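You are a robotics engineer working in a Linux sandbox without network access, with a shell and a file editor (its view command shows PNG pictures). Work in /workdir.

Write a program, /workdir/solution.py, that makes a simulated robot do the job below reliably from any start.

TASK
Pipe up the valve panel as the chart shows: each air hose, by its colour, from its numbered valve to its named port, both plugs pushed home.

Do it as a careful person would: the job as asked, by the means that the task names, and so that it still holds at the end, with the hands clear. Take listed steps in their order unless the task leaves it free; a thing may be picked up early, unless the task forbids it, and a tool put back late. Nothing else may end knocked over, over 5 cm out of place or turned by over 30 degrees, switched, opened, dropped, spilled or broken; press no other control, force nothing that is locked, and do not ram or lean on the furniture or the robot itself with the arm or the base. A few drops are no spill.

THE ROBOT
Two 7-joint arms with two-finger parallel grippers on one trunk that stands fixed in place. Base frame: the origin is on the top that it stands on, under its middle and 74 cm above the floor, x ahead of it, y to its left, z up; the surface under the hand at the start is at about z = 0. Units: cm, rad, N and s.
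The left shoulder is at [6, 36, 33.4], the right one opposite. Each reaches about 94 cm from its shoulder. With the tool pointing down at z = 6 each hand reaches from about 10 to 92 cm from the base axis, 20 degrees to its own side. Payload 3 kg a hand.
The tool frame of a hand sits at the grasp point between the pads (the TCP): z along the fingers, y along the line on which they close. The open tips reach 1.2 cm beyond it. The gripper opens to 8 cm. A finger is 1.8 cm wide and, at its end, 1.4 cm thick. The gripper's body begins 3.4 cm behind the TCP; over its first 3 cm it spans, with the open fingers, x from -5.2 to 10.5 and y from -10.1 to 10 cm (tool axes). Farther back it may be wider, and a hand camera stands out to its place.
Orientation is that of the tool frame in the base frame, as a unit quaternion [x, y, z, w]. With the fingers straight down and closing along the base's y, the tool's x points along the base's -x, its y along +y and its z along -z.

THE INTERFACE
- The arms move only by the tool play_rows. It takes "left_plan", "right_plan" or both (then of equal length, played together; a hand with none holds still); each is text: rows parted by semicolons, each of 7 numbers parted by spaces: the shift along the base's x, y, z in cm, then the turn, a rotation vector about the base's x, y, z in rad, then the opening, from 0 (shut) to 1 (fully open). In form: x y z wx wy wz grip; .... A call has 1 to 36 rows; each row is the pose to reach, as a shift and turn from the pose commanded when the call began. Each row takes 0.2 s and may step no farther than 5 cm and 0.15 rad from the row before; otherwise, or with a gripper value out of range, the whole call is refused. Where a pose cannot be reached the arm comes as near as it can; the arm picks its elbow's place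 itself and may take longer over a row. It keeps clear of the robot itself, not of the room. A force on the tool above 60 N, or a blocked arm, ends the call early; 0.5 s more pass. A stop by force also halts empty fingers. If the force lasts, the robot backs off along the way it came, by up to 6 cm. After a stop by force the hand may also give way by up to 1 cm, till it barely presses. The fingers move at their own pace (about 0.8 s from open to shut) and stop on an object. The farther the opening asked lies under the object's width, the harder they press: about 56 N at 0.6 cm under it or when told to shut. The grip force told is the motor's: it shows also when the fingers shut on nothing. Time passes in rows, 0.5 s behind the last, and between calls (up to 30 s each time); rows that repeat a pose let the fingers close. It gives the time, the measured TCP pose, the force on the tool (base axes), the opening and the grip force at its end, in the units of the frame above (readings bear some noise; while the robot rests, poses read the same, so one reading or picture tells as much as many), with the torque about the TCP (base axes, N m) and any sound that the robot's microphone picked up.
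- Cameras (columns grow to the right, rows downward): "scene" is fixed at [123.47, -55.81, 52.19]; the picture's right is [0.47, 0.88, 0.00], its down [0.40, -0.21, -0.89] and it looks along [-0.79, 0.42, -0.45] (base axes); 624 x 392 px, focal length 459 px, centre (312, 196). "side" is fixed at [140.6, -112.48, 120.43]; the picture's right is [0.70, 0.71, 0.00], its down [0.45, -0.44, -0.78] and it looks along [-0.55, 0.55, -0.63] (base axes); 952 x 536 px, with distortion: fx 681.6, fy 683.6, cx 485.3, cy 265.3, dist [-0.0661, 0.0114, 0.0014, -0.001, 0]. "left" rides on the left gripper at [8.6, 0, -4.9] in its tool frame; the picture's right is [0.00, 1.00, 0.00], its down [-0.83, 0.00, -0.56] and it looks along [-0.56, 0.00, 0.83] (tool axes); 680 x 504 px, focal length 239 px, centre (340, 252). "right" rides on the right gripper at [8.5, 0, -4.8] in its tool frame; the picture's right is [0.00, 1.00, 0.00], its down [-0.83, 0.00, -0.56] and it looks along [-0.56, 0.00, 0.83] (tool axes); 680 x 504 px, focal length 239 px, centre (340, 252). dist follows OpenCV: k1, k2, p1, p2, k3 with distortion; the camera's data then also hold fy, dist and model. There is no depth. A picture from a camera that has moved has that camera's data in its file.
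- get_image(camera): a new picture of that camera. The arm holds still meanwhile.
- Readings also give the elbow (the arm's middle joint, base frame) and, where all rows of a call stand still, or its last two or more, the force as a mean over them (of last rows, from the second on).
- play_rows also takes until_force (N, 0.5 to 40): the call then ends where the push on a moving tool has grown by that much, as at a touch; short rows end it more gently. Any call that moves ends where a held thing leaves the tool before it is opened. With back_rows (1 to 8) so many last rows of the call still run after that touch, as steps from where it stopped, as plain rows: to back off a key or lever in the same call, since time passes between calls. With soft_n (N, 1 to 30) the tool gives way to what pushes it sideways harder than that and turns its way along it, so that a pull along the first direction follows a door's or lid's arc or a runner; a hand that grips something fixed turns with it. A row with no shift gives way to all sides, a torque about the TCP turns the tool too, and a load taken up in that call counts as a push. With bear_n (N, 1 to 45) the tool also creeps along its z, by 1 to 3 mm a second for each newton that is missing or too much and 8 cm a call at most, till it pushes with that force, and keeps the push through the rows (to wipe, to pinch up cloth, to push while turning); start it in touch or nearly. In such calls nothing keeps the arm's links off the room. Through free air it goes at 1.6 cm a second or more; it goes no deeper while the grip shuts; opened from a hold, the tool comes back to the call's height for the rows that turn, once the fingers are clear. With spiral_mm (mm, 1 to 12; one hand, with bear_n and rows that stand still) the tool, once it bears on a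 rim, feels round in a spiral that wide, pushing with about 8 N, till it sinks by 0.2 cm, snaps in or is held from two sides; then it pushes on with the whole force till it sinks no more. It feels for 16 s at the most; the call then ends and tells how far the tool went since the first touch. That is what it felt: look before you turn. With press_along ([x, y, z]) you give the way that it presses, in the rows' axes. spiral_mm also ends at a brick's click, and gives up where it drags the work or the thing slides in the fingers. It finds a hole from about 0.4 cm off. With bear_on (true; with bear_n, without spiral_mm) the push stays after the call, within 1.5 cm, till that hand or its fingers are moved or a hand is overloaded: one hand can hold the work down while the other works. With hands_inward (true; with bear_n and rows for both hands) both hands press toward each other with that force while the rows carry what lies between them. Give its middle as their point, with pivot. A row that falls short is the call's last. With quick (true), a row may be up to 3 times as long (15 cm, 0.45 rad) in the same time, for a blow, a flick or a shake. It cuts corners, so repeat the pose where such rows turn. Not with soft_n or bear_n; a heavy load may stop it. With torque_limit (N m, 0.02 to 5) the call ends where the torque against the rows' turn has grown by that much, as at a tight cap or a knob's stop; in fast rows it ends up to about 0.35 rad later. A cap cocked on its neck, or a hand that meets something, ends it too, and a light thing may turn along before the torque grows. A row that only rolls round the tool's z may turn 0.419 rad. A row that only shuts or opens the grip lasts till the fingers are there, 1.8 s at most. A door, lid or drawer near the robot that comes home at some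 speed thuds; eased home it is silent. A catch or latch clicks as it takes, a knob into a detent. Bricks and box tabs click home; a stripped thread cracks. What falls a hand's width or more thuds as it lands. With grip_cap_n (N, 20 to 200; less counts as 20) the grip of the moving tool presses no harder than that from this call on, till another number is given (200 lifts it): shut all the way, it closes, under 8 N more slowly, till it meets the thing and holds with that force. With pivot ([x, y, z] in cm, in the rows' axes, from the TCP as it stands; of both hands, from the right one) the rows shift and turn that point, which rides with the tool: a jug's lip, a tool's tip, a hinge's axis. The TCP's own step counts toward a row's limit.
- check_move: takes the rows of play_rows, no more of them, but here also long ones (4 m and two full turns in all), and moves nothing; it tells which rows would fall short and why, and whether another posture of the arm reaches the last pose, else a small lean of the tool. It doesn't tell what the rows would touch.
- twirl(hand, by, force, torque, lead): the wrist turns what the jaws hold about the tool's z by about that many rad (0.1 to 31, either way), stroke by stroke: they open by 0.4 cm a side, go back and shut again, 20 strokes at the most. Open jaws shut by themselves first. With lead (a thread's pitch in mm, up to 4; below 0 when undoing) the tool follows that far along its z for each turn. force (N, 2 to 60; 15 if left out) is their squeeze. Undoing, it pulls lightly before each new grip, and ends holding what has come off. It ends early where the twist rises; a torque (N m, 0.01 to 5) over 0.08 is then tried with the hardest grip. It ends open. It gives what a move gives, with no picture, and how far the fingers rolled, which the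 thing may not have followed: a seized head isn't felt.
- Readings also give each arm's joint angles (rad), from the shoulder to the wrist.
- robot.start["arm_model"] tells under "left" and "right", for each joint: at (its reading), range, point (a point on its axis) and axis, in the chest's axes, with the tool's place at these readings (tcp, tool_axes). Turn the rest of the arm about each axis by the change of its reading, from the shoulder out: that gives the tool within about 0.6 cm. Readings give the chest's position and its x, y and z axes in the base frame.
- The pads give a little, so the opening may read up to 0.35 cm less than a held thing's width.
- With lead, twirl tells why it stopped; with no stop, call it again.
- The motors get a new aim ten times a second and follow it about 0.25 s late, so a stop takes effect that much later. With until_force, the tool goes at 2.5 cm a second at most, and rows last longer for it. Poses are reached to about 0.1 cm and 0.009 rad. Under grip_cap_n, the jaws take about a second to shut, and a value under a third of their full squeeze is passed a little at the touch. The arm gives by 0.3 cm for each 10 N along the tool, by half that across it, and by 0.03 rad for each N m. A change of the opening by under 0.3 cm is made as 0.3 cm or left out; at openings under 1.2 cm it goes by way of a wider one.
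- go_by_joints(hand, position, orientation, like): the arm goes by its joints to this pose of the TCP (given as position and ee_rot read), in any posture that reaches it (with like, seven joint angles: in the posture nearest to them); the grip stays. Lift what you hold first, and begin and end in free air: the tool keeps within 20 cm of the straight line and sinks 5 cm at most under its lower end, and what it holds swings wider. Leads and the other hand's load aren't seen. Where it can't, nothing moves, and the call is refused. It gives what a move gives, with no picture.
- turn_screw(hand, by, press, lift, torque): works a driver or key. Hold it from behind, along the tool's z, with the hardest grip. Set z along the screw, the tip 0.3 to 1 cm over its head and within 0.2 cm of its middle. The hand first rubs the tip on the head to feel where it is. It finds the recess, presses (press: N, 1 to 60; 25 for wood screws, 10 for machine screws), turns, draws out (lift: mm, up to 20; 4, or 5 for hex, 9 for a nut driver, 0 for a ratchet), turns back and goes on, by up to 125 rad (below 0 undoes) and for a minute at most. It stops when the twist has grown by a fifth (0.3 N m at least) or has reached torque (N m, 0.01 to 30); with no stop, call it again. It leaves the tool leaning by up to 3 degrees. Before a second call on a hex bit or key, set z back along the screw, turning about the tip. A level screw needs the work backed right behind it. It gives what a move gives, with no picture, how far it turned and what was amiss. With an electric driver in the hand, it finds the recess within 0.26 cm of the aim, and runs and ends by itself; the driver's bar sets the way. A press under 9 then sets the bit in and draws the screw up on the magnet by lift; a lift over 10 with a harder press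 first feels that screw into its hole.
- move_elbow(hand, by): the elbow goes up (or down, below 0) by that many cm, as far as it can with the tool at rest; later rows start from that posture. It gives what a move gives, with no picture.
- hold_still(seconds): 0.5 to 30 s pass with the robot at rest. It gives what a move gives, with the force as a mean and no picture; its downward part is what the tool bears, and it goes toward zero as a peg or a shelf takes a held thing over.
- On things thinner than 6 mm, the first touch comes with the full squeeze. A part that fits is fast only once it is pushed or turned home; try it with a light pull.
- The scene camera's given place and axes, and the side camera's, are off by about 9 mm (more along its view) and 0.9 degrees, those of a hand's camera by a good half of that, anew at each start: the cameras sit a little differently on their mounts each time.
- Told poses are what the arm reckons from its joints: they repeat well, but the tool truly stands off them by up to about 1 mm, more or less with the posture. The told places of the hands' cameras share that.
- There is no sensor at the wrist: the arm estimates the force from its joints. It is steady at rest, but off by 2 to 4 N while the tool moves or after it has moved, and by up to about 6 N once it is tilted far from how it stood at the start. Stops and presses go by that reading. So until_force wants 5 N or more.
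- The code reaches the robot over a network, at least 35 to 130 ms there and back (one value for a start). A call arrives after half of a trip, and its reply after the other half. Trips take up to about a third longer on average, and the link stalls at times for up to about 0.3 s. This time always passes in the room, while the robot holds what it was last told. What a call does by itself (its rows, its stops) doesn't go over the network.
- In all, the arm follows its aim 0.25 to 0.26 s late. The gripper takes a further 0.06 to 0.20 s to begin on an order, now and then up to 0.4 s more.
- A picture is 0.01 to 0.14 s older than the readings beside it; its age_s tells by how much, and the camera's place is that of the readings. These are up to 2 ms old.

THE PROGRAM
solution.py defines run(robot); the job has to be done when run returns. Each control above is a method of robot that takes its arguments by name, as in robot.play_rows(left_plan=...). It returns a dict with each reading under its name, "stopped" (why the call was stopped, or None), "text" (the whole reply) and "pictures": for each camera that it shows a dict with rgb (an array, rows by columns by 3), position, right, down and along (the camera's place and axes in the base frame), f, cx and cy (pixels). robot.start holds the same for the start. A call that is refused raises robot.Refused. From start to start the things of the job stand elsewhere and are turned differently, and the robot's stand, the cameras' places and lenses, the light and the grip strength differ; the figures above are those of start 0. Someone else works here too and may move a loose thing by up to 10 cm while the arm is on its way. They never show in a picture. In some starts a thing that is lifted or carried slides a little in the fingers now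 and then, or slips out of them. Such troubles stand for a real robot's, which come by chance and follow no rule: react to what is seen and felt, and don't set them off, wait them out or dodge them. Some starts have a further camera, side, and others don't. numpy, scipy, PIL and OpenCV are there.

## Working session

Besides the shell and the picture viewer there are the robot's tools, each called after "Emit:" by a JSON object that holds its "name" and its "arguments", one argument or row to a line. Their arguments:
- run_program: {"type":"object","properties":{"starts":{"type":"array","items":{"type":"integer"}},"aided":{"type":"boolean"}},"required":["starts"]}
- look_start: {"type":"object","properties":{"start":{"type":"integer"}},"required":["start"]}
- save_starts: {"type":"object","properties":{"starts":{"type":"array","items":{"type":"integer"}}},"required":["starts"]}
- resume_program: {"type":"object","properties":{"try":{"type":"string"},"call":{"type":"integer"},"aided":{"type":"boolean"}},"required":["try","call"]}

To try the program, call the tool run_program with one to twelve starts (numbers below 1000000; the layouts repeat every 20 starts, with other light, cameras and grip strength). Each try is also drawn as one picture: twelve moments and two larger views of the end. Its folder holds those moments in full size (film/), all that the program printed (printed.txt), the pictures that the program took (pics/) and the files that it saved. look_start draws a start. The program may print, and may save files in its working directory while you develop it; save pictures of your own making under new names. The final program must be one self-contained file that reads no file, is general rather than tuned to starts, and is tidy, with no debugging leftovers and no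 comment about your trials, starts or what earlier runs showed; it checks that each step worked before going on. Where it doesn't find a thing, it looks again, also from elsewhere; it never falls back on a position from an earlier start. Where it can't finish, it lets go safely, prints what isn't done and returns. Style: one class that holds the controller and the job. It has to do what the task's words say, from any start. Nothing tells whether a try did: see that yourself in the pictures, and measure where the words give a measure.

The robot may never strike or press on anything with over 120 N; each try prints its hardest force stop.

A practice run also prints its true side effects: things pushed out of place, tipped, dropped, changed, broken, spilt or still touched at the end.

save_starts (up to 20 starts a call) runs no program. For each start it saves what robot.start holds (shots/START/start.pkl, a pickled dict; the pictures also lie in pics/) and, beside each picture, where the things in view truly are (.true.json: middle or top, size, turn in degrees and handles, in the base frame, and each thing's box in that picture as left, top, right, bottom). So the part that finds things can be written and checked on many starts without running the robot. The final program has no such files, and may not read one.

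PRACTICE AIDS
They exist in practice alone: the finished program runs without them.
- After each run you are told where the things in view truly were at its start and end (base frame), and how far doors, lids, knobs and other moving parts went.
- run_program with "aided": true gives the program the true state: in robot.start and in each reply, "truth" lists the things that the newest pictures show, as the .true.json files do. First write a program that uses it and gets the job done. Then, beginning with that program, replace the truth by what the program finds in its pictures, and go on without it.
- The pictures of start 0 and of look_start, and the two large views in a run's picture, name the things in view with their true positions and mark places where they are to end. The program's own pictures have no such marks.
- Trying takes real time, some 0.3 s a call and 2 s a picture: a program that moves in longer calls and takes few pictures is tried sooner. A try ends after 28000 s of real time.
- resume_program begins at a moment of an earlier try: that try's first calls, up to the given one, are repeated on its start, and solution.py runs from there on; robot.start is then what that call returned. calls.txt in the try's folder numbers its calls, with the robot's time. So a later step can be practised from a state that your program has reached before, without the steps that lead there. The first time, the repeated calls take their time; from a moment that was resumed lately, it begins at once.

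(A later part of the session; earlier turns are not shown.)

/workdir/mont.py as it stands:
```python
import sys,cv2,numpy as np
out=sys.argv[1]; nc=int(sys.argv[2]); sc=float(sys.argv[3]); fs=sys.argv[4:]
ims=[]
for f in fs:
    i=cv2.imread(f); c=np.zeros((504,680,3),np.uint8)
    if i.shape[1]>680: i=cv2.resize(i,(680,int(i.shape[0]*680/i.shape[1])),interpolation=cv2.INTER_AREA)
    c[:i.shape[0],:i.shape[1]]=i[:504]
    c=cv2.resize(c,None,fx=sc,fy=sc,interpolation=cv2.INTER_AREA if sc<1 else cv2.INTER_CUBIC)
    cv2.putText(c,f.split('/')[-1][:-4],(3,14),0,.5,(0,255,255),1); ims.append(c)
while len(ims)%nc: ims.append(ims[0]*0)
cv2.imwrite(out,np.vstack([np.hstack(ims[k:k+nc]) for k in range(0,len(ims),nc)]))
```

Emit:
{"name": "run_program", "arguments": {
  "starts": [110,111,112,113,114,115,116,117,118,119],
  "aided": false
}}

```text
start 110: the program ran to its end; ended at 2220 s after 968 calls; force stops 0; side effects: none; picture: runs/017_start110/film.png
truly, at the start (base frame, cm): blue air hose middle [32.3, 18.3, -0.1]; blue hose plug middle [36.7, 49.7, 0.3], turned -175.0 degrees; blue hose plug middle [27.9, -13.1, 0.3], turned 90.0 degrees; red air hose middle [21.5, 27.7, -0.1]; red hose plug middle [32.1, 57.6, 0.3], turned -16.0 degrees; red hose plug middle [10.5, -1.9, 0.3], turned 89.0 degrees; yellow air hose middle [45.0, 24.1, 0.0]; yellow hose plug middle [47.4, 55.1, 0.3], turned 180.0 degrees; yellow hose plug middle [34.9, -5.5, 0.3], turned -112.0 degrees; green air hose middle [26.3, 10.5, 0.1]; green hose plug middle [29.5, 40.4, 0.3], turned 42.0 degrees; green hose plug middle [11.7, -16.3, 0.3], turned 123.0 degrees; black air hose middle [38.3, 9.6, -0.1]; black hose plug middle [41.6, 40.6, 0.3], turned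 0.0 degrees; black hose plug middle [31.5, -20.5, 0.3], turned 12.0 degrees; white air hose middle [20.6, 23.0, 0.1]
truly, at the end (base frame, cm): blue air hose middle [35.9, 24.9, 1.1]; blue hose plug middle [50.8, 45.7, 3.5], turned 22.0 degrees; blue hose plug middle [44.8, 3.5, 3.5], turned -99.0 degrees; red air hose middle [33.3, 28.2, 1.6]; red hose plug middle [50.2, 41.5, 3.5], turned -91.0 degrees; red hose plug middle [46.0, 11.8, 3.5], turned 131.0 degrees; yellow air hose middle [33.8, 25.4, 0.9]; yellow hose plug middle [49.5, 37.4, 3.5], turned -34.0 degrees; yellow hose plug middle [45.4, 7.6, 3.5], turned -98.0 degrees; green air hose middle [35.9, 10.4, 1.7]; green hose plug middle [49.0, 33.2, 3.5], turned -53.0 degrees; green hose plug middle [43.7, -4.9, 3.6], turned 69.0 degrees; black air hose middle [31.9, 16.4, 1.6]; black hose plug middle [48.4, 29.0, 3.5], turned 82.0 degrees; black hose plug middle [44.3, -0.7, 3.5], turned 149.0 degrees; white air hose middle [40.7, 10.7, 2.6]

start 111: the program ran to its end; ended at 1509 s after 654 calls; force stops 0; side effects: none; picture: runs/017_start111/film.png
truly, at the start (base frame, cm): blue air hose middle [35.9, -10.4, -0.4]; blue hose plug middle [8.1, -11.5, -0.2], turned -51.0 degrees; blue hose plug middle [65.6, -16.5, -0.2], turned 8.0 degrees; red air hose middle [46.6, -27.5, -0.5]; red hose plug middle [15.8, -26.3, -0.2], turned 33.0 degrees; red hose plug middle [76.3, -36.3, -0.2], turned -153.0 degrees; yellow air hose middle [41.7, -3.7, -0.5]; yellow hose plug middle [12.4, 7.6, -0.2], turned 172.0 degrees; yellow hose plug middle [71.9, -9.1, -0.2], turned -97.0 degrees; green air hose middle [50.5, -21.1, -0.5]; green hose plug middle [20.2, -13.6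, -0.2], turned -132.0 degrees; green hose plug middle [81.1, -22.8, -0.2], turned -129.0 degrees; black air hose middle [51.4, -10.5, -0.5]; black hose plug middle [22.3, 1.2, -0.2], turned -91.0 degrees; black hose plug middle [81.1, -20.5, -0.2], turned 51.0 degrees; white air hose middle [44.6, -23.1, -0.3]
truly, at the end (base frame, cm): blue air hose middle [41.5, -12.3, 0.9]; blue hose plug middle [22.9, 5.2, 3.1], turned 33.0 degrees; blue hose plug middle [64.2, -5.0, 3.1], turned 27.0 degrees; red air hose middle [40.4, -12.8, 0.8]; red hose plug middle [26.9, 4.2, 3.1], turned 34.0 degrees; red hose plug middle [56.1, -3.0, 3.1], turned -152.0 degrees; yellow air hose middle [38.6, -13.1, 1.5]; yellow hose plug middle [31.0, 3.2, 3.1], turned 161.0 degrees; yellow hose plug middle [60.1, -4.0, 3.1], turned 168.0 degrees; green air hose middle [50.6, -15.6, 1.0]; green hose plug middle [35.1, 2.1, 3.1], turned -5.0 degrees; green hose plug middle [72.4, -7.0, 3.1], turned -53.0 degrees; black air hose middle [51.4, -16.1, 0.9]; black hose plug middle [39.1, 1.2, 3.1], turned 4.0 degrees; black hose plug middle [68.3, -6.0, 3.1], turned 162.0 degrees; white air hose middle [57.9, -17.4, 1.1]

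start 112: the program ran to its end; ended at 2415 s after 1128 calls; force stops 0; side effects: none; picture: runs/017_start112/film.png
truly, at the start (base frame, cm): blue air hose middle [31.0, -2.8, -0.1]; blue hose plug middle [30.2, 27.3, 0.0], turned 120.0 degrees; blue hose plug middle [24.1, -31.2, 0.0], turned -117.0 degrees; red air hose middle [23.6, 7.1, -0.3]; red hose plug middle [35.9, 35.6, 0.0], turned -12.0 degrees; red hose plug middle [12.4, -22.3, 0.0], turned 8.0 degrees; yellow air hose middle [38.1, -11.4, -0.2]; yellow hose plug middle [39.0, 20.0, 0.0], turned -24.0 degrees; yellow hose plug middle [36.5, -42.5, 0.0], turned 149.0 degrees; green air hose middle [26.7, -17.6, -0.1]; green hose plug middle [21.1, 13.1, 0.1], turned -74.0 degrees; green hose plug middle [23.4, -48.3, 0.0], turned 9.0 degrees; black air hose middle [35.4, -2.6, -0.1]; black hose plug middle [37.9, 26.4, 0.1], turned -131.0 degrees; black hose plug middle [32.8, -32.6, 0.0], turned -119.0 degrees; white air hose middle [22.5, -2.1, -0.2]
truly, at the end (base frame, cm): blue air hose middle [32.2, 3.0, 1.0]; blue hose plug middle [45.3, 24.2, 3.3], turned 31.0 degrees; blue hose plug middle [41.1, -18.2, 3.3], turned -96.0 degrees; red air hose middle [28.6, 5.7, 1.0]; red hose plug middle [44.9, 20.1, 3.3], turned 23.0 degrees; red hose plug middle [41.9, -9.8, 3.3], turned 178.0 degrees; yellow air hose middle [29.7, -0.9, 1.0]; yellow hose plug middle [44.5, 15.9, 3.3], turned -63.0 degrees; yellow hose plug middle [41.5, -14.0, 3.3], turned -96.0 degrees; green air hose middle [32.8, -8.0, 3.0]; green hose plug middle [44.1, 11.7, 3.3], turned 83.0 degrees; green hose plug middle [40.3, -26.5, 3.3], turned 84.0 degrees; black air hose middle [28.5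, -8.5, 1.2]; black hose plug middle [43.7, 7.5, 3.3], turned 85.0 degrees; black hose plug middle [40.6, -22.3, 3.3], turned 84.0 degrees; white air hose middle [32.0, -9.3, 1.2]

start 113: the program ran to its end; ended at 92 s after 67 calls; force stops 0; side effects: none; picture: runs/017_start113/film.png
truly, at the start (base frame, cm): blue air hose middle [39.1, -0.8, -0.2]; blue hose plug middle [29.9, 28.2, 0.1], turned -130.0 degrees; blue hose plug middle [38.3, -32.0, 0.1], turned -5.0 degrees; red air hose middle [16.1, -9.9, -0.2]; red hose plug middle [17.4, 17.2, 0.1], turned -57.0 degrees; red hose plug middle [17.6, -39.4, 0.1], turned -28.0 degrees; yellow air hose middle [35.1, -11.8, -0.2]; yellow hose plug middle [35.0, 18.0, 0.1], turned -33.0 degrees; yellow hose plug middle [36.9, -42.7, 0.1], turned -170.0 degrees; green air hose middle [27.3, -4.6, -0.2]; green hose plug middle [31.9, -35.7, 0.1], turned -146.0 degrees; black air hose middle [43.5, -13.4, -0.2]; black hose plug middle [39.6, 18.1, 0.1], turned -90.0 degrees; black hose plug middle [46.6, -44.9, 0.1], turned -16.0 degrees; white air hose middle [22.3, -19.5, -0.2]; white hose plug middle [21.0, 11.8, 0.1], turned 165.0 degrees
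truly, at the end (base frame, cm): blue air hose middle [39.1, -0.8, -0.2]; blue hose plug middle [29.9, 28.2, 0.1], turned -130.0 degrees; blue hose plug middle [38.3, -32.0, 0.1], turned -5.0 degrees; red air hose middle [16.1, -9.9, -0.2]; red hose plug middle [17.4, 17.2, 0.1], turned -57.0 degrees; red hose plug middle [17.6, -39.4, 0.1], turned -28.0 degrees; yellow air hose middle [35.1, -11.8, -0.2]; yellow hose plug middle [35.0, 18.0, 0.1], turned -33.0 degrees; yellow hose plug middle [36.9, -42.7, 0.1], turned -170.0 degrees; green air hose middle [27.3, -4.6, -0.2]; green hose plug middle [22.2, 26.4, 0.1], turned -12.0 degrees; green hose plug middle [31.9, -35.7, 0.1], turned -146.0 degrees; black air hose middle [43.5, -13.4, -0.2]; black hose plug middle [39.6, 18.1, 0.1], turned -90.0 degrees; black hose plug middle [46.6, -44.9, 0.1], turned -16.0 degrees; white air hose middle [22.3, -19.5, -0.2]
Not plugged in: all hoses (the chart could not be read).

start 114: the program ran to its end; ended at 1400 s after 652 calls; force stops 1, the hardest at 60 N; side effects: none; picture: runs/017_start114/film.png
truly, at the start (base frame, cm): blue air hose middle [30.3, -12.7, -0.5]; blue hose plug middle [25.4, 17.4, -0.2], turned 2.0 degrees; blue hose plug middle [33.3, -43.1, -0.2], turned 0.0 degrees; red air hose middle [22.1, -12.7, -0.5]; red hose plug middle [25.2, -43.0, -0.2], turned -156.0 degrees; yellow air hose middle [38.9, -23.5, -0.5]; yellow hose plug middle [33.2, 7.6, -0.2], turned 112.0 degrees; yellow hose plug middle [39.2, -54.6, -0.2], turned 21.0 degrees; green air hose middle [30.6, -21.3, -0.4]; green hose plug middle [25.7, 9.8, -0.2], turned -116.0 degrees; green hose plug middle [32.6, -52.6, -0.2], turned 33.0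 degrees; black air hose middle [42.1, -9.0, -0.5]; black hose plug middle [37.5, 22.3, -0.2], turned 137.0 degrees; black hose plug middle [46.6, -40.3, -0.2], turned 130.0 degrees; white air hose middle [26.3, -27.4, -0.4]; white hose plug middle [20.4, 3.8, -0.2], turned -58.0 degrees
truly, at the end (base frame, cm): blue air hose middle [31.3, -10.6, 1.2]; blue hose plug middle [40.2, 13.2, 3.1], turned -82.0 degrees; blue hose plug middle [47.1, -28.8, 3.1], turned 105.0 degrees; red air hose middle [29.8, -8.5, 1.2]; red hose plug middle [40.8, 9.1, 3.1], turned 35.0 degrees; red hose plug middle [45.8, -20.6, 3.1], turned 132.0 degrees; yellow air hose middle [33.7, -16.6, 0.8]; yellow hose plug middle [41.5, 4.9, 3.1], turned -44.0 degrees; yellow hose plug middle [46.5, -24.7, 3.1], turned -40.0 degrees; green air hose middle [33.1, -21.6, 0.7]; green hose plug middle [42.2, 0.8, 3.1], turned 72.0 degrees; green hose plug middle [48.5, -37.1, 3.1], turned -73.0 degrees; black air hose middle [32.1, -14.6, 1.1]; black hose plug middle [42.9, -3.4, 3.1], turned 137.0 degrees; black hose plug middle [47.8, -33.0, 3.1], turned -109.0 degrees; white air hose middle [33.5, -29.0, 1.1]

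start 115: the program ran to its end; ended at 1106 s after 465 calls; force stops 0; side effects: none; picture: runs/017_start115/film.png
truly, at the start (base frame, cm): blue air hose middle [48.3, -11.4, 0.3]; blue hose plug middle [16.8, -8.7, 0.7], turned -131.0 degrees; blue hose plug middle [79.8, -12.2, 0.7], turned -169.0 degrees; red air hose middle [53.6, -28.2, 0.3]; red hose plug middle [24.7, -21.9, 0.7], turned 50.0 degrees; red hose plug middle [84.8, -28.7, 0.7], turned 85.0 degrees; yellow air hose middle [56.1, -6.1, 0.3]; yellow hose plug middle [24.4, -4.6, 0.7], turned 170.0 degrees; yellow hose plug middle [87.7, -8.6, 0.7], turned -146.0 degrees; green air hose middle [38.8, -17.5, 0.4]; green hose plug middle [7.1, -17.6, 0.7], turned -158.0 degrees; green hose plug middle [70.1, -14.5, 0.7], turned -139.0 degrees; black air hose middle [57.2, -1.5, 0.3]; black hose plug middle [25.6, 1.1, 0.7], turned 3.0 degrees; black hose plug middle [88.8, -4.0, 0.7], turned 39.0 degrees; white air hose middle [38.5, -16.6, 0.3]
truly, at the end (base frame, cm): blue air hose middle [40.8, -8.6, 1.3]; blue hose plug middle [21.4, 6.7, 4.0], turned -152.0 degrees; blue hose plug middle [63.5, 0.5, 3.9], turned -74.0 degrees; red air hose middle [39.2, -9.1, 1.8]; red hose plug middle [25.5, 6.1, 3.9], turned 20.0 degrees; red hose plug middle [55.2, 1.8, 4.0], turned -5.0 degrees; yellow air hose middle [49.1, -4.7, 1.9]; yellow hose plug middle [29.7, 5.5, 3.9], turned 72.0 degrees; yellow hose plug middle [59.4, 1.2, 4.0], turned -5.0 degrees; green air hose middle [49.3, -10.7, 1.7]; green hose plug middle [33.8, 4.9, 3.9], turned 4.0 degrees; green hose plug middle [71.8, -0.7, 3.9], turned -94.0 degrees; black air hose middle [54.2, -11.7, 1.9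]; black hose plug middle [38.0, 4.3, 3.9], turned 39.0 degrees; black hose plug middle [67.7, -0.1, 4.0], turned 87.0 degrees; white air hose middle [56.1, -10.3, 2.4]

start 116: the program ran to its end; ended at 1548 s after 664 calls; force stops 1, the hardest at 101 N; side effects: none; picture: runs/017_start116/film.png
truly, at the start (base frame, cm): blue air hose middle [29.9, -7.0, -0.3]; blue hose plug middle [28.6, 22.7, 0.0], turned -4.0 degrees; blue hose plug middle [34.6, -37.3, 0.0], turned 6.0 degrees; red air hose middle [20.4, -16.6, -0.3]; red hose plug middle [16.3, 14.8, 0.0], turned 149.0 degrees; red hose plug middle [26.2, -47.5, 0.0], turned 148.0 degrees; yellow air hose middle [34.6, -15.8, -0.1]; yellow hose plug middle [31.9, 14.0, 0.0], turned -116.0 degrees; yellow hose plug middle [43.6, -46.0, 0.0], turned 71.0 degrees; green air hose middle [26.3, -0.3, 0.0]; green hose plug middle [15.1, 27.8, 0.1], turned -62.0 degrees; green hose plug middle [34.4, -29.9, 0.0], turned 55.0 degrees; black air hose middle [37.6, 3.4, -0.3]; black hose plug middle [33.4, 34.9, 0.0], turned 81.0 degrees; black hose plug middle [41.7, -28.0, 0.0], turned 90.0 degrees; white air hose middle [26.0, -9.3, -0.3]
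truly, at the end (base frame, cm): blue air hose middle [31.6, 0.3, 0.9]; blue hose plug middle [40.3, 24.3, 3.3], turned 36.0 degrees; blue hose plug middle [46.8, -17.8, 3.3], turned 99.0 degrees; red air hose middle [29.6, 2.7, 1.5]; red hose plug middle [40.9, 20.2, 3.3], turned 29.0 degrees; red hose plug middle [45.5, -9.5, 3.3], turned 99.0 degrees; yellow air hose middle [32.2, -4.2, 1.0]; yellow hose plug middle [41.6, 16.0, 3.3], turned -23.0 degrees; yellow hose plug middle [46.1, -13.6, 3.3], turned -87.0 degrees; green air hose middle [31.6, -8.8, 1.2]; green hose plug middle [42.2, 11.9, 3.3], turned -67.0 degrees; green hose plug middle [48.1, -26.0, 3.3], turned 52.0 degrees; black air hose middle [31.5, -12.0, 1.3]; black hose plug middle [42.8, 7.7, 3.3], turned 63.0 degrees; black hose plug middle [47.4, -21.9, 3.3], turned -75.0 degrees; white air hose middle [34.2, -14.3, 1.3]

start 117: the program ran to its end; ended at 1516 s after 663 calls; force stops 0; side effects: none; picture: runs/017_start117/film.png
truly, at the start (base frame, cm): blue air hose middle [34.1, -26.2, 0.1]; blue hose plug middle [28.1, 4.6, 0.5], turned 38.0 degrees; blue hose plug middle [35.5, -57.5, 0.5], turned -64.0 degrees; red air hose middle [24.6, -9.2, 0.2]; red hose plug middle [23.2, 22.4, 0.5], turned -151.0 degrees; red hose plug middle [22.4, -40.6, 0.5], turned -100.0 degrees; yellow air hose middle [36.5, -14.3, 0.1]; yellow hose plug middle [31.0, 16.8, 0.5], turned -130.0 degrees; yellow hose plug middle [46.1, -44.2, 0.5], turned -153.0 degrees; green air hose middle [28.8, -20.2, 0.3]; green hose plug middle [18.6, 9.8, 0.5], turned 52.0 degrees; green hose plug middle [34.5, -50.9, 0.5], turned -147.0 degrees; black air hose middle [41.6,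 -3.9, 0.1]; black hose plug middle [34.1, 26.9, 0.5], turned 93.0 degrees; black hose plug middle [49.0, -34.5, 0.5], turned 43.0 degrees; white air hose middle [22.2, -21.0, 0.1]
truly, at the end (base frame, cm): blue air hose middle [32.0, -7.9, 1.6]; blue hose plug middle [39.7, 16.5, 3.8], turned 101.0 degrees; blue hose plug middle [48.3, -25.2, 3.8], turned -83.0 degrees; red air hose middle [29.9, -8.0, 1.7]; red hose plug middle [40.5, 12.4, 3.8], turned -63.0 degrees; red hose plug middle [46.6, -17.0, 3.8], turned -105.0 degrees; yellow air hose middle [32.3, -9.8, 1.2]; yellow hose plug middle [41.4, 8.3, 3.8], turned -92.0 degrees; yellow hose plug middle [47.5, -21.1, 3.7], turned 107.0 degrees; green air hose middle [33.2, -17.2, 1.6]; green hose plug middle [42.3, 4.2, 3.8], turned -4.0 degrees; green hose plug middle [50.0, -33.4, 3.8], turned -68.0 degrees; black air hose middle [32.6, -12.0, 1.8]; black hose plug middle [43.1, 0.1, 3.8], turned 57.0 degrees; black hose plug middle [49.2, -29.3, 3.8], turned 107.0 degrees; white air hose middle [34.5, -24.7, 1.9]

start 118: the program ran to its end; ended at 2389 s after 1121 calls; force stops 0; side effects: none; picture: runs/017_start118/film.png
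truly, at the start (base frame, cm): blue air hose middle [30.5, -1.8, 0.9]; blue hose plug middle [34.0, 27.2, 0.7], turned -127.0 degrees; blue hose plug middle [33.2, -32.4, 0.7], turned -167.0 degrees; red air hose middle [18.9, 5.8, 0.5]; red hose plug middle [28.4, 35.2, 0.7], turned 159.0 degrees; red hose plug middle [13.4, -24.5, 0.7], turned -22.0 degrees; yellow air hose middle [33.4, 3.8, 0.5]; yellow hose plug middle [40.5, 34.5, 0.7], turned 102.0 degrees; yellow hose plug middle [28.3, -27.3, 0.7], turned 69.0 degrees; green air hose middle [29.2, 14.2, 0.3]; green hose plug middle [32.2, 45.8, 0.7], turned 80.0 degrees; green hose plug middle [26.1, -17.4, 0.7], turned 79.0 degrees; black air hose middle [44.0, 10.9, 0.3]; black hose plug middle [48.7, 41.9, 0.7], turned 163.0 degrees; black hose plug middle [40.9, -20.3, 0.7], turned -12.0 degrees; white air hose middle [22.8, -2.4, 0.3]
truly, at the end (base frame, cm): blue air hose middle [36.7, 16.2, 3.6]; blue hose plug middle [48.8, 38.1, 4.0], turned 83.0 degrees; blue hose plug middle [44.3, -4.3, 3.9], turned 97.0 degrees; red air hose middle [31.9, 19.7, 1.7]; red hose plug middle [48.2, 33.9, 3.9], turned 73.0 degrees; red hose plug middle [45.3, 4.0, 4.0], turned -150.0 degrees; yellow air hose middle [33.0, 11.3, 1.9]; yellow hose plug middle [47.8, 29.7, 3.9], turned -60.0 degrees; yellow hose plug middle [44.8, -0.1, 4.0], turned -107.0 degrees; green air hose middle [32.2, 8.9, 1.8]; green hose plug middle [47.5, 25.5, 4.0], turned 69.0 degrees; green hose plug middle [43.5, -12.6, 3.9], turned 100.0 degrees; black air hose middle [31.7, 7.2, 1.4]; black hose plug middle [47.1, 21.4, 4.0], turned 84.0 degrees; black hose plug middle [44.0, -8.5, 3.9], turned 84.0 degrees; white air hose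 middle [31.2, -0.1, 2.2]

start 119: the program ran to its end; ended at 1492 s after 621 calls; force stops 0; side effects: none; picture: runs/017_start119/film.png
truly, at the start (base frame, cm): blue air hose middle [36.4, -12.8, 0.2]; blue hose plug middle [10.3, 0.9, 0.5], turned 42.0 degrees; blue hose plug middle [67.0, -19.7, 0.5], turned -30.0 degrees; red air hose middle [37.9, -30.4, 0.2]; red hose plug middle [10.8, -16.0, 0.5], turned 76.0 degrees; red hose plug middle [68.6, -35.6, 0.5], turned -137.0 degrees; yellow air hose middle [46.2, -7.7, 0.2]; yellow hose plug middle [17.4, 4.6, 0.5], turned 132.0 degrees; yellow hose plug middle [76.2, -12.1, 0.5], turned -79.0 degrees; green air hose middle [53.1, -20.6, 0.2]; green hose plug middle [22.2, -13.9, 0.5], turned 156.0 degrees; green hose plug middle [84.1, -25.9, 0.5], turned -125.0 degrees; black air hose middle [59.2, -6.4, 0.2]; black hose plug middle [28.8, 1.8, 0.5], turned 100.0 degrees; black hose plug middle [90.2, -12.6, 0.5], turned 130.0 degrees; white air hose middle [51.6, -26.1, 0.2]
truly, at the end (base frame, cm): blue air hose middle [40.6, -11.3, 1.8]; blue hose plug middle [22.7, 5.1, 3.8], turned -176.0 degrees; blue hose plug middle [64.4, -3.4, 3.8], turned 169.0 degrees; red air hose middle [40.2, -13.6, 1.9]; red hose plug middle [26.8, 4.3, 3.8], turned -24.0 degrees; red hose plug middle [56.2, -1.7, 3.8], turned -156.0 degrees; yellow air hose middle [46.1, -14.1, 1.6]; yellow hose plug middle [30.9, 3.4, 3.8], turned 28.0 degrees; yellow hose plug middle [60.3, -2.5, 3.8], turned -129.0 degrees; green air hose middle [50.0, -13.7, 1.4]; green hose plug middle [35.0, 2.6, 3.8], turned 14.0 degrees; green hose plug middle [72.6, -5.0, 3.8], turned -39.0 degrees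; black air hose middle [49.6, -15.1, 1.6]; black hose plug middle [39.1, 1.8, 3.8], turned 107.0 degrees; black hose plug middle [68.5, -4.2, 3.8], turned -25.0 degrees; white air hose middle [58.9, -16.1, 1.7]
```

```bash
cd /workdir && cmp solution.py tmp/final_v4.py && echo same; wc -c runs/017_start*/printed.txt; ls runs/017_start113/pics | grep png | tr '\n' ' '; ls dev src; cat final.py; cat build.sh
```

```text
same
 0 runs/017_start110/printed.txt
 0 runs/017_start111/printed.txt
 0 runs/017_start112/printed.txt
57 runs/017_start113/printed.txt
 0 runs/017_start114/printed.txt
 0 runs/017_start115/printed.txt
 0 runs/017_start116/printed.txt
 0 runs/017_start117/printed.txt
 0 runs/017_start118/printed.txt
 0 runs/017_start119/printed.txt
57 total
000_left.png 000_right.png 000_scene.png 000_side.png 006_left.png 007_right.png 013_left.png 017_left.png 020_left.png 024_left.png 028_left.png 032_left.png 039_right.png 044_right.png 048_right.png 051_right.png 054_right.png 058_right.png 060_right.png 062_right.png 065_right.png 067_right.png 070_right.png 072_right.png 074_right.png 077_right.png 079_right.png 081_right.png dev:
base.py
e1.py
e2.py
e3.py
e4.py
e5.py
e6.py
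e7.py
endview.py
force.py
full.py
kin.py
log.py
vis.py

src:
0_head.py
a_geom.py
b_panel.py
c_hoses.py
c_tchart.py
d_arm.py
e_job.py
import glob,re
s=''.join(open(f).read() for f in sorted(glob.glob('/workdir/src/*.py')))
s=re.sub(r'^ *self\.note\(.*\n','',s,flags=re.M)
s=s.replace('''
    def note(self, *args, **more):
        pass
''','').replace(', picture=picture)',')')
s=re.sub(r'\n{4,}','\n\n\n',s).rstrip()+'\n'
compile(s,'s','exec'); open('/workdir/solution.py','w').write(s)
for k,l in enumerate(s.split('\n')):
    if len(l)>110: print(k+1,len(l),l.strip()[:60])
for n in set(re.findall(r'def (\w+)',s)+re.findall(r'^([A-Z_]+) =',s,re.M)):
    if len(re.findall(r'\b%s\b'%n,s))<2: print('unused',n)
#!/bin/bash
# build.sh [dev file]: concatenates src into solution.py, with a dev tail if given
cd /workdir; cat src/*.py > solution.py
if [ -n "$1" ]; then cat dev/log.py "$1" >> solution.py; fi
python3 -c "compile(open('solution.py').read(),'s','exec')"
```

```bash
cd /workdir && d=runs/017_start113; python3 mont.py tmp/f113.png 3 0.9 $(ls $d/pics/*.png | tail -10) $d/film/00_*.png
```

```text
(no output)
```

View /workdir/tmp/f113.png

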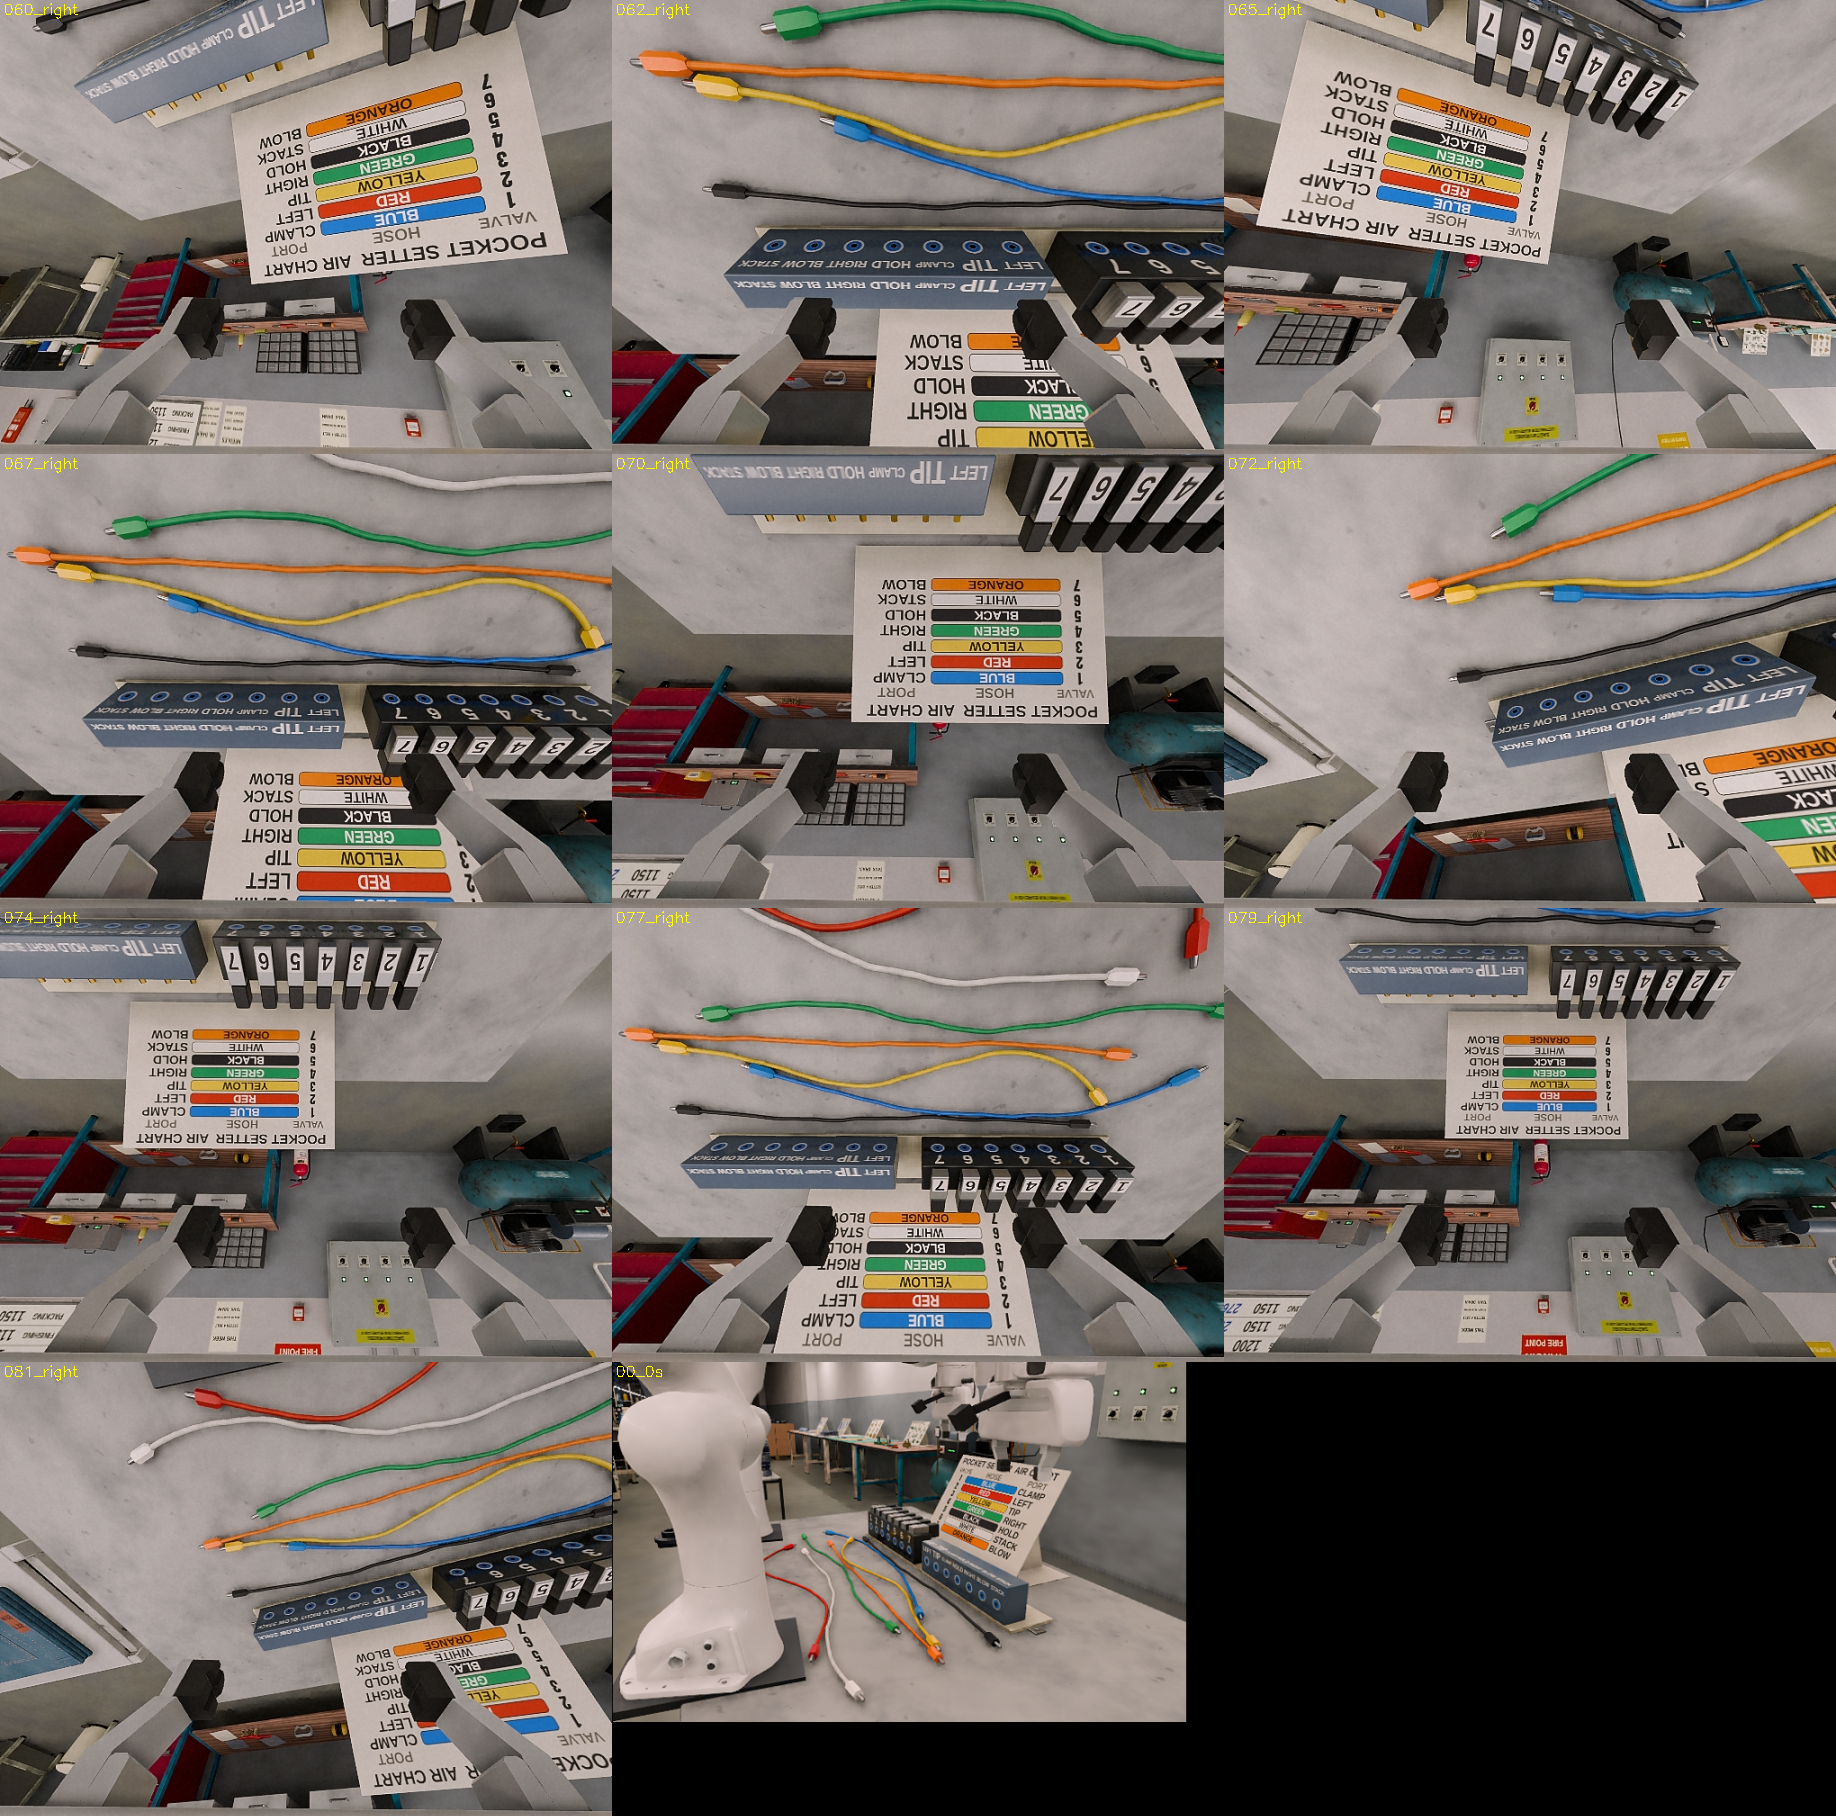

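```bash
cd /workdir && cat lib.py; cat src/c_tchart.py | head -30; ls -d runs/*/pics | wc -l; ls -d runs/*/pics | tr '\n' ' '; ls runs/015_start49; cat dev/log.py; cat dev/full.py
```

```text
import glob,pickle,sys,time,json
for _f in sorted(glob.glob('/workdir/src/*.py')): exec(compile(open(_f).read(),_f,'exec'))
np.set_printoptions(precision=3,suppress=True,linewidth=170)
def start(i): return pickle.load(open(f'/workdir/shots/{i}/start.pkl','rb'))
def tile(ims,nc,out='tmp/a.png'):
    ims=list(ims); H=max(i.shape[0] for i in ims); W=max(i.shape[1] for i in ims)
    ims=[np.pad(i if i.ndim==3 else np.dstack([i]*3),((0,H-i.shape[0]+2),(0,W-i.shape[1]+2),(0,0))) for i in ims]
    while len(ims)%nc: ims.append(ims[0]*0)
    cv2.imwrite(out,np.vstack([np.hstack(ims[k:k+nc]) for k in range(0,len(ims),nc)])[...,::-1])
def label(im,t,at=(2,12),c=(255,255,0)):
    im=np.ascontiguousarray(im); cv2.putText(im,str(t),at,0,.45,(0,0,0),3); cv2.putText(im,str(t),at,0,.45,c,1); return im
def load(folder):
    D=pickle.load(open(f'{folder}/data.pkl','rb')); st=Bag(**D['state']); V=[]
    for p in D['pics']:
        p['rgb']=cv2.imdecode(p['rgb'],1); v=remount(make_view(p,p['cam']),st.mounts[p['cam']]); v.tag=p['tag']; v.truth=p['truth']; v.n=p['n']; V.append(v)
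    return st,V
def folder(i): return sorted(glob.glob(f'/workdir/runs/00[789]_start{i}'))[-1]
COL=dict(red=(255,0,0),orange=(255,140,0),yellow=(255,255,0),green=(0,200,0),blue=(40,110,255),white=(255,255,255),black=(200,0,200))
def paint(T):
    return np.clip(sum(l[...,None]*np.array(COL[c]) for c,l in T.layers.items()),0,255).astype(np.uint8)
def px(T,p): return np.round((np.asarray(p)-T.corner)@T.axes).astype(np.int32)
def job(i,f=None):
    st,V=load(f or folder(i)); j=PanelPiper(Bag(start=start(i%20))); j.panel=make_panel(st.panel.fit); j.mounts=st.mounts; j.hands=['right','left']
    j.chart={'blue':(0,9),'red':(1,7),'yellow':(2,8),'green':(3,11),'black':(4,10),'white':(5,13),'orange':(6,12)}
    return j,V
wrap=lambda a:(a+np.pi)%(2*np.pi)-np.pi
# ---------------------------------------------------------------- the chart


def chart_plane(panel):
    """The points of the chart, which leans behind the panel."""
    down = -0.5 * panel.inward - 0.866 * UP
    return lattice(on_table(panel, 30, -12), panel.along, down, span(-28, 28, 0.1),
                   span(-27, -1, 0.1))


def label_plane(panel, socket):
    """The points of the label over a port."""
    return lattice(socket, panel.along, -UP, span(-2.05, 2.05, 0.05), span(-3.8, -1.5, 0.05))


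def word_shape(ink):
    """A word's picture cut to its ink and brought to one size, as a unit vector."""
    ink = ramp(ink, np.percentile(ink, 25), np.percentile(ink, 99) + 1e-3)
    left, top, width, height = cv2.boundingRect(np.uint8(ink > 0.45))
    word = cv2.resize(ink[top:top + max(height, 1), left:left + max(width, 1)], (64, 16))
    word = cv2.GaussianBlur(word, (0, 0), 1.0) - cv2.GaussianBlur(word, (0, 0), 6.0)
    return unit(word.ravel() + 1e-9)


def read_chart(chart_view, label_view, panel):
    """For each colour the numbers of its valve's and its port's socket; None if unsure."""
    sheet = sample(chart_view.rgb, project(chart_view, chart_plane(panel)))
    sheet = np.float32(sheet / np.percentile(sheet, 75, axis=(0, 1)))
    (hue, chroma), grey = hue_and_chroma(sheet), sheet.mean(-1)
    shares = name_hues(hue, split_red_from_orange(hue[chroma > 0.3]))
55
runs/002_start3/pics runs/003_start3/pics runs/004_start3/pics runs/005_start3/pics runs/006_start20/pics runs/006_start21/pics runs/006_start22/pics runs/006_start24/pics runs/006_start25/pics runs/006_start27/pics runs/006_start28/pics runs/006_start29/pics runs/006_start30/pics runs/006_start34/pics runs/007_start0/pics runs/007_start3/pics runs/008_start1/pics runs/008_start10/pics runs/008_start2/pics runs/008_start4/pics runs/008_start5/pics runs/008_start6/pics runs/008_start7/pics runs/008_start8/pics runs/008_start9/pics runs/009_start11/pics runs/009_start12/pics runs/009_start13/pics runs/009_start14/pics runs/009_start15/pics runs/009_start16/pics runs/009_start17/pics runs/009_start18/pics runs/009_start19/pics runs/012_start1/pics runs/016_start100/pics runs/016_start101/pics runs/016_start102/pics runs/016_start103/pics runs/016_start104/pics runs/016_start105/pics runs/016_start106/pics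 runs/016_start107/pics runs/016_start108/pics runs/016_start109/pics runs/017_start110/pics runs/017_start111/pics runs/017_start112/pics runs/017_start113/pics runs/017_start114/pics runs/017_start115/pics runs/017_start116/pics runs/017_start117/pics runs/017_start118/pics runs/017_start119/pics c_059.jpg
c_078.jpg
c_096.jpg
c_113.jpg
c_129.jpg
c_146.jpg
c_149.jpg
c_170.jpg
c_173.jpg
c_198.jpg
c_218.jpg
c_235.jpg
c_238.jpg
c_259.jpg
c_262.jpg
c_299.jpg
c_312.jpg
c_315.jpg
c_337.jpg
c_352.jpg
c_373.jpg
c_376.jpg
c_402.jpg
c_405.jpg
c_429.jpg
c_432.jpg
c_451.jpg
c_457.jpg
c_460.jpg
c_481.jpg
c_484.jpg
c_509.jpg
c_549.jpg
c_560.jpg
c_563.jpg
c_590.jpg
c_593.jpg
c_615.jpg
c_618.jpg
c_640.jpg
c_658.jpg
c_676.jpg
c_679.jpg
c_705.jpg
c_708.jpg
c_730.jpg
c_748.jpg
c_751.jpg
calls.txt
data.pkl
film
film.png
h_274.jpg
h_279.jpg
h_522.jpg
h_528.jpg
h_533.jpg
h_538.jpg
log.txt
o_275.jpg
o_280.jpg
o_523.jpg
o_529.jpg
o_534.jpg
o_539.jpg
printed.txt
s_056.jpg
s_073.jpg
s_093.jpg
s_111.jpg
s_127.jpg
s_143.jpg
s_167.jpg
s_193.jpg
s_213.jpg
s_233.jpg
s_256.jpg
s_292.jpg
s_309.jpg
s_334.jpg
s_347.jpg
s_367.jpg
s_397.jpg
s_426.jpg
s_442.jpg
s_454.jpg
s_478.jpg
s_502.jpg
s_545.jpg
s_553.jpg
s_581.jpg
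s_612.jpg
s_637.jpg
s_655.jpg
s_673.jpg
s_699.jpg
s_726.jpg
s_745.jpg
solution.py

import pickle, time, traceback
np.set_printoptions(precision=2, suppress=True, linewidth=200)
class Spy:
    """dev: logs calls to log.txt and keeps pictures"""
    def __init__(s, robot):
        s.r=robot; s.start=robot.start; s.Refused=robot.Refused; s.lines=[]; s.n=0; s.t=0; s.pics=[]; s.job=None; s.truth=robot.start.get('truth')
    def log(s,*a): s.lines.append(' '.join(str(x) for x in a))
    def __getattr__(s,name):
        def call(**kw):
            s.n+=1
            if s.t>CAP and name=='get_image': raise TimeoutError
            h=kw.get('hand') or kw.get('camera') or ('left' if 'left_plan' in kw else 'right')
            opts={k:v for k,v in kw.items() if k not in('left_plan','right_plan','hand','orientation','position','like','press_along')}
            try: r=getattr(s.r,name)(**kw)
            except s.Refused as e:
                s.log(s.n,name,h,'REFUSED',str(e)[:300],np.array(kw.get('like',0))); raise
            s.truth=r.get('truth',s.truth)
            if name=='get_image':
                p=dict(r['pictures'][h]); p['cam']=h; p['n']=s.n; p['truth']=s.truth; p['tag']=traceback.extract_stack()[-3].name+'/'+traceback.extract_stack()[-4].name
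                p['rgb']=cv2.imencode('.png',p['rgb'])[1]; s.pics.append(p); s.log(s.n,'pic',len(s.pics)-1,h,p['tag'])
            elif h+'_position' in r:
                q=np.array(r[h+'_joint angles']); s.t=r['t']
                heard=[l for l in r['text'].split('\n') if l.startswith('heard')]
                s.log(s.n,r['t'],name[:4],h[0],r[h+'_position'],'F',r[h+'_contact_force'],'w',r[h+'_grip_width'],'q',q,('dq %.2f'%abs(q-kw['like']).max()) if 'like' in kw else '',opts or '',heard or '',(r['stopped'] or '')[:150])
            return r
        return call
    def save(s):
        open('log.txt','w').write('\n'.join(s.lines)+'\n')
        j=s.job
        state={k:v for k,v in vars(j).items() if k not in('robot','reply','sightings')}
        pickle.dump(dict(pics=s.pics,state=state),open('data.pkl','wb'))
def fmt(x):
    if isinstance(x,(float,np.floating)): return '%.2f'%x
    if isinstance(x,(tuple,list)): return '('+' '.join(fmt(y) for y in x)+')'
    return str(x)
def _note(self,*a,**k):
    spy=self.robot; out=[fmt(x) for x in a]
    if 'colour' in k: spy.colour=k['colour']
    if 'plug' in k: spy.colour=k['plug'].colour
    tr=[x for x in (spy.truth or []) if x['name']==str(vars(spy).get('colour'))+' hose plug']
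    if 'hand' in k and tr:
        p,R=self.pose(k['hand']); x=min(tr,key=lambda x:np.linalg.norm(x['centre']-p)); h=bearing(R[:,2]); d=x['centre']-p
        out+=['inhand',fmt((d@level(h),d@level(h+np.pi/2),d[2])),'tilt',str(x.get('tilt'))]
    if 'plug' in k and tr:
        p=k['plug']; x=min(tr,key=lambda x:np.linalg.norm(x['centre']-p.place)); d=p.place-x['centre']; out+=['err',fmt((d@level(p.heading),d@level(p.heading+np.pi/2),d[2])),'tilt',str(x.get('tilt'))]
    if 'end' in k or 'table' in k:
        T=k.get('table') or self.table; im=T.picture.copy(); px=lambda p:np.round((np.asarray(p)-T.corner)@T.axes).astype(np.int32)
        p=k['end'].plug if 'end' in k else k.get('plug')
        if 'end' in k: cv2.polylines(im,[px(k['end'].line)],False,(255,0,255))
        if p: cv2.polylines(im,[px(patch(p.place,p.heading,np.array([-2.2,2.2]),np.array([-1.2,1.2])).reshape(4,3)[[0,1,3,2]])],True,(0,255,255))
        cv2.imwrite('%s_%03d.jpg'%('s' if 'end' in k else 'c',spy.n),im[...,::-1])
    if 'why' in k:
        h,poses=k['why']; poses=[self.pose(h),*poses]; g=[hand_gap(self.panel,*p) for p in poses]; w='gap%d'%np.argmin(g) if min(g)<.1 else 'fingers'; q=self.posture(h)[None]; S=between(poses,5.,.25)
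        for n,p in enumerate(S if min(g)>=.1 else []):
            q,there=reach(self.arms[h],q,*p,6); r=joint_room(self.arms[h],q)[0]; c=self.clearance(h,q)[0]
            if not(there[0] and r>.01 and c>-.3): w='%d/%d:%s'%(n,len(S),'ik' if not there[0] else 'joint' if r<=.01 else 'clear%.1f'%c); break
        out.append(w)
    if k.get('shot'):
        for cam in (k['hand'],'side' if 'side' in spy.start['pictures'] else 'scene'):
            spy.n+=1; cv2.imwrite('%s_%03d.jpg'%('h' if cam==k['hand'] else 'o',spy.n),spy.r.get_image(camera=cam)['pictures'][cam]['rgb'][...,::-1])
    if a[0]=='WORK': out.append('t%d'%spy.t)
    spy.log('#' if a[0].isupper() else '#   ',spy.n,*out)
PanelPiper.note=_note

_carry=PanelPiper.carry
def _c(self,hand,poses):
    a=_carry(self,hand,poses); self.note("carried",a,self.width(hand),hand=hand,shot=not a); return a
PanelPiper.carry=_c
wrap=lambda a:(a+np.pi)%(2*np.pi)-np.pi
CAP=2200
def run(robot):
    spy=Spy(robot); j=spy.job=PanelPiper(spy); t=time.process_time()
    try:
        j.do_job()
    except TimeoutError: pass
    finally:
        print('seated',len(j.panel.seated),'rounds',sum('WORK' in l for l in spy.lines),'cpu',round(time.process_time()-t)); spy.save()
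```

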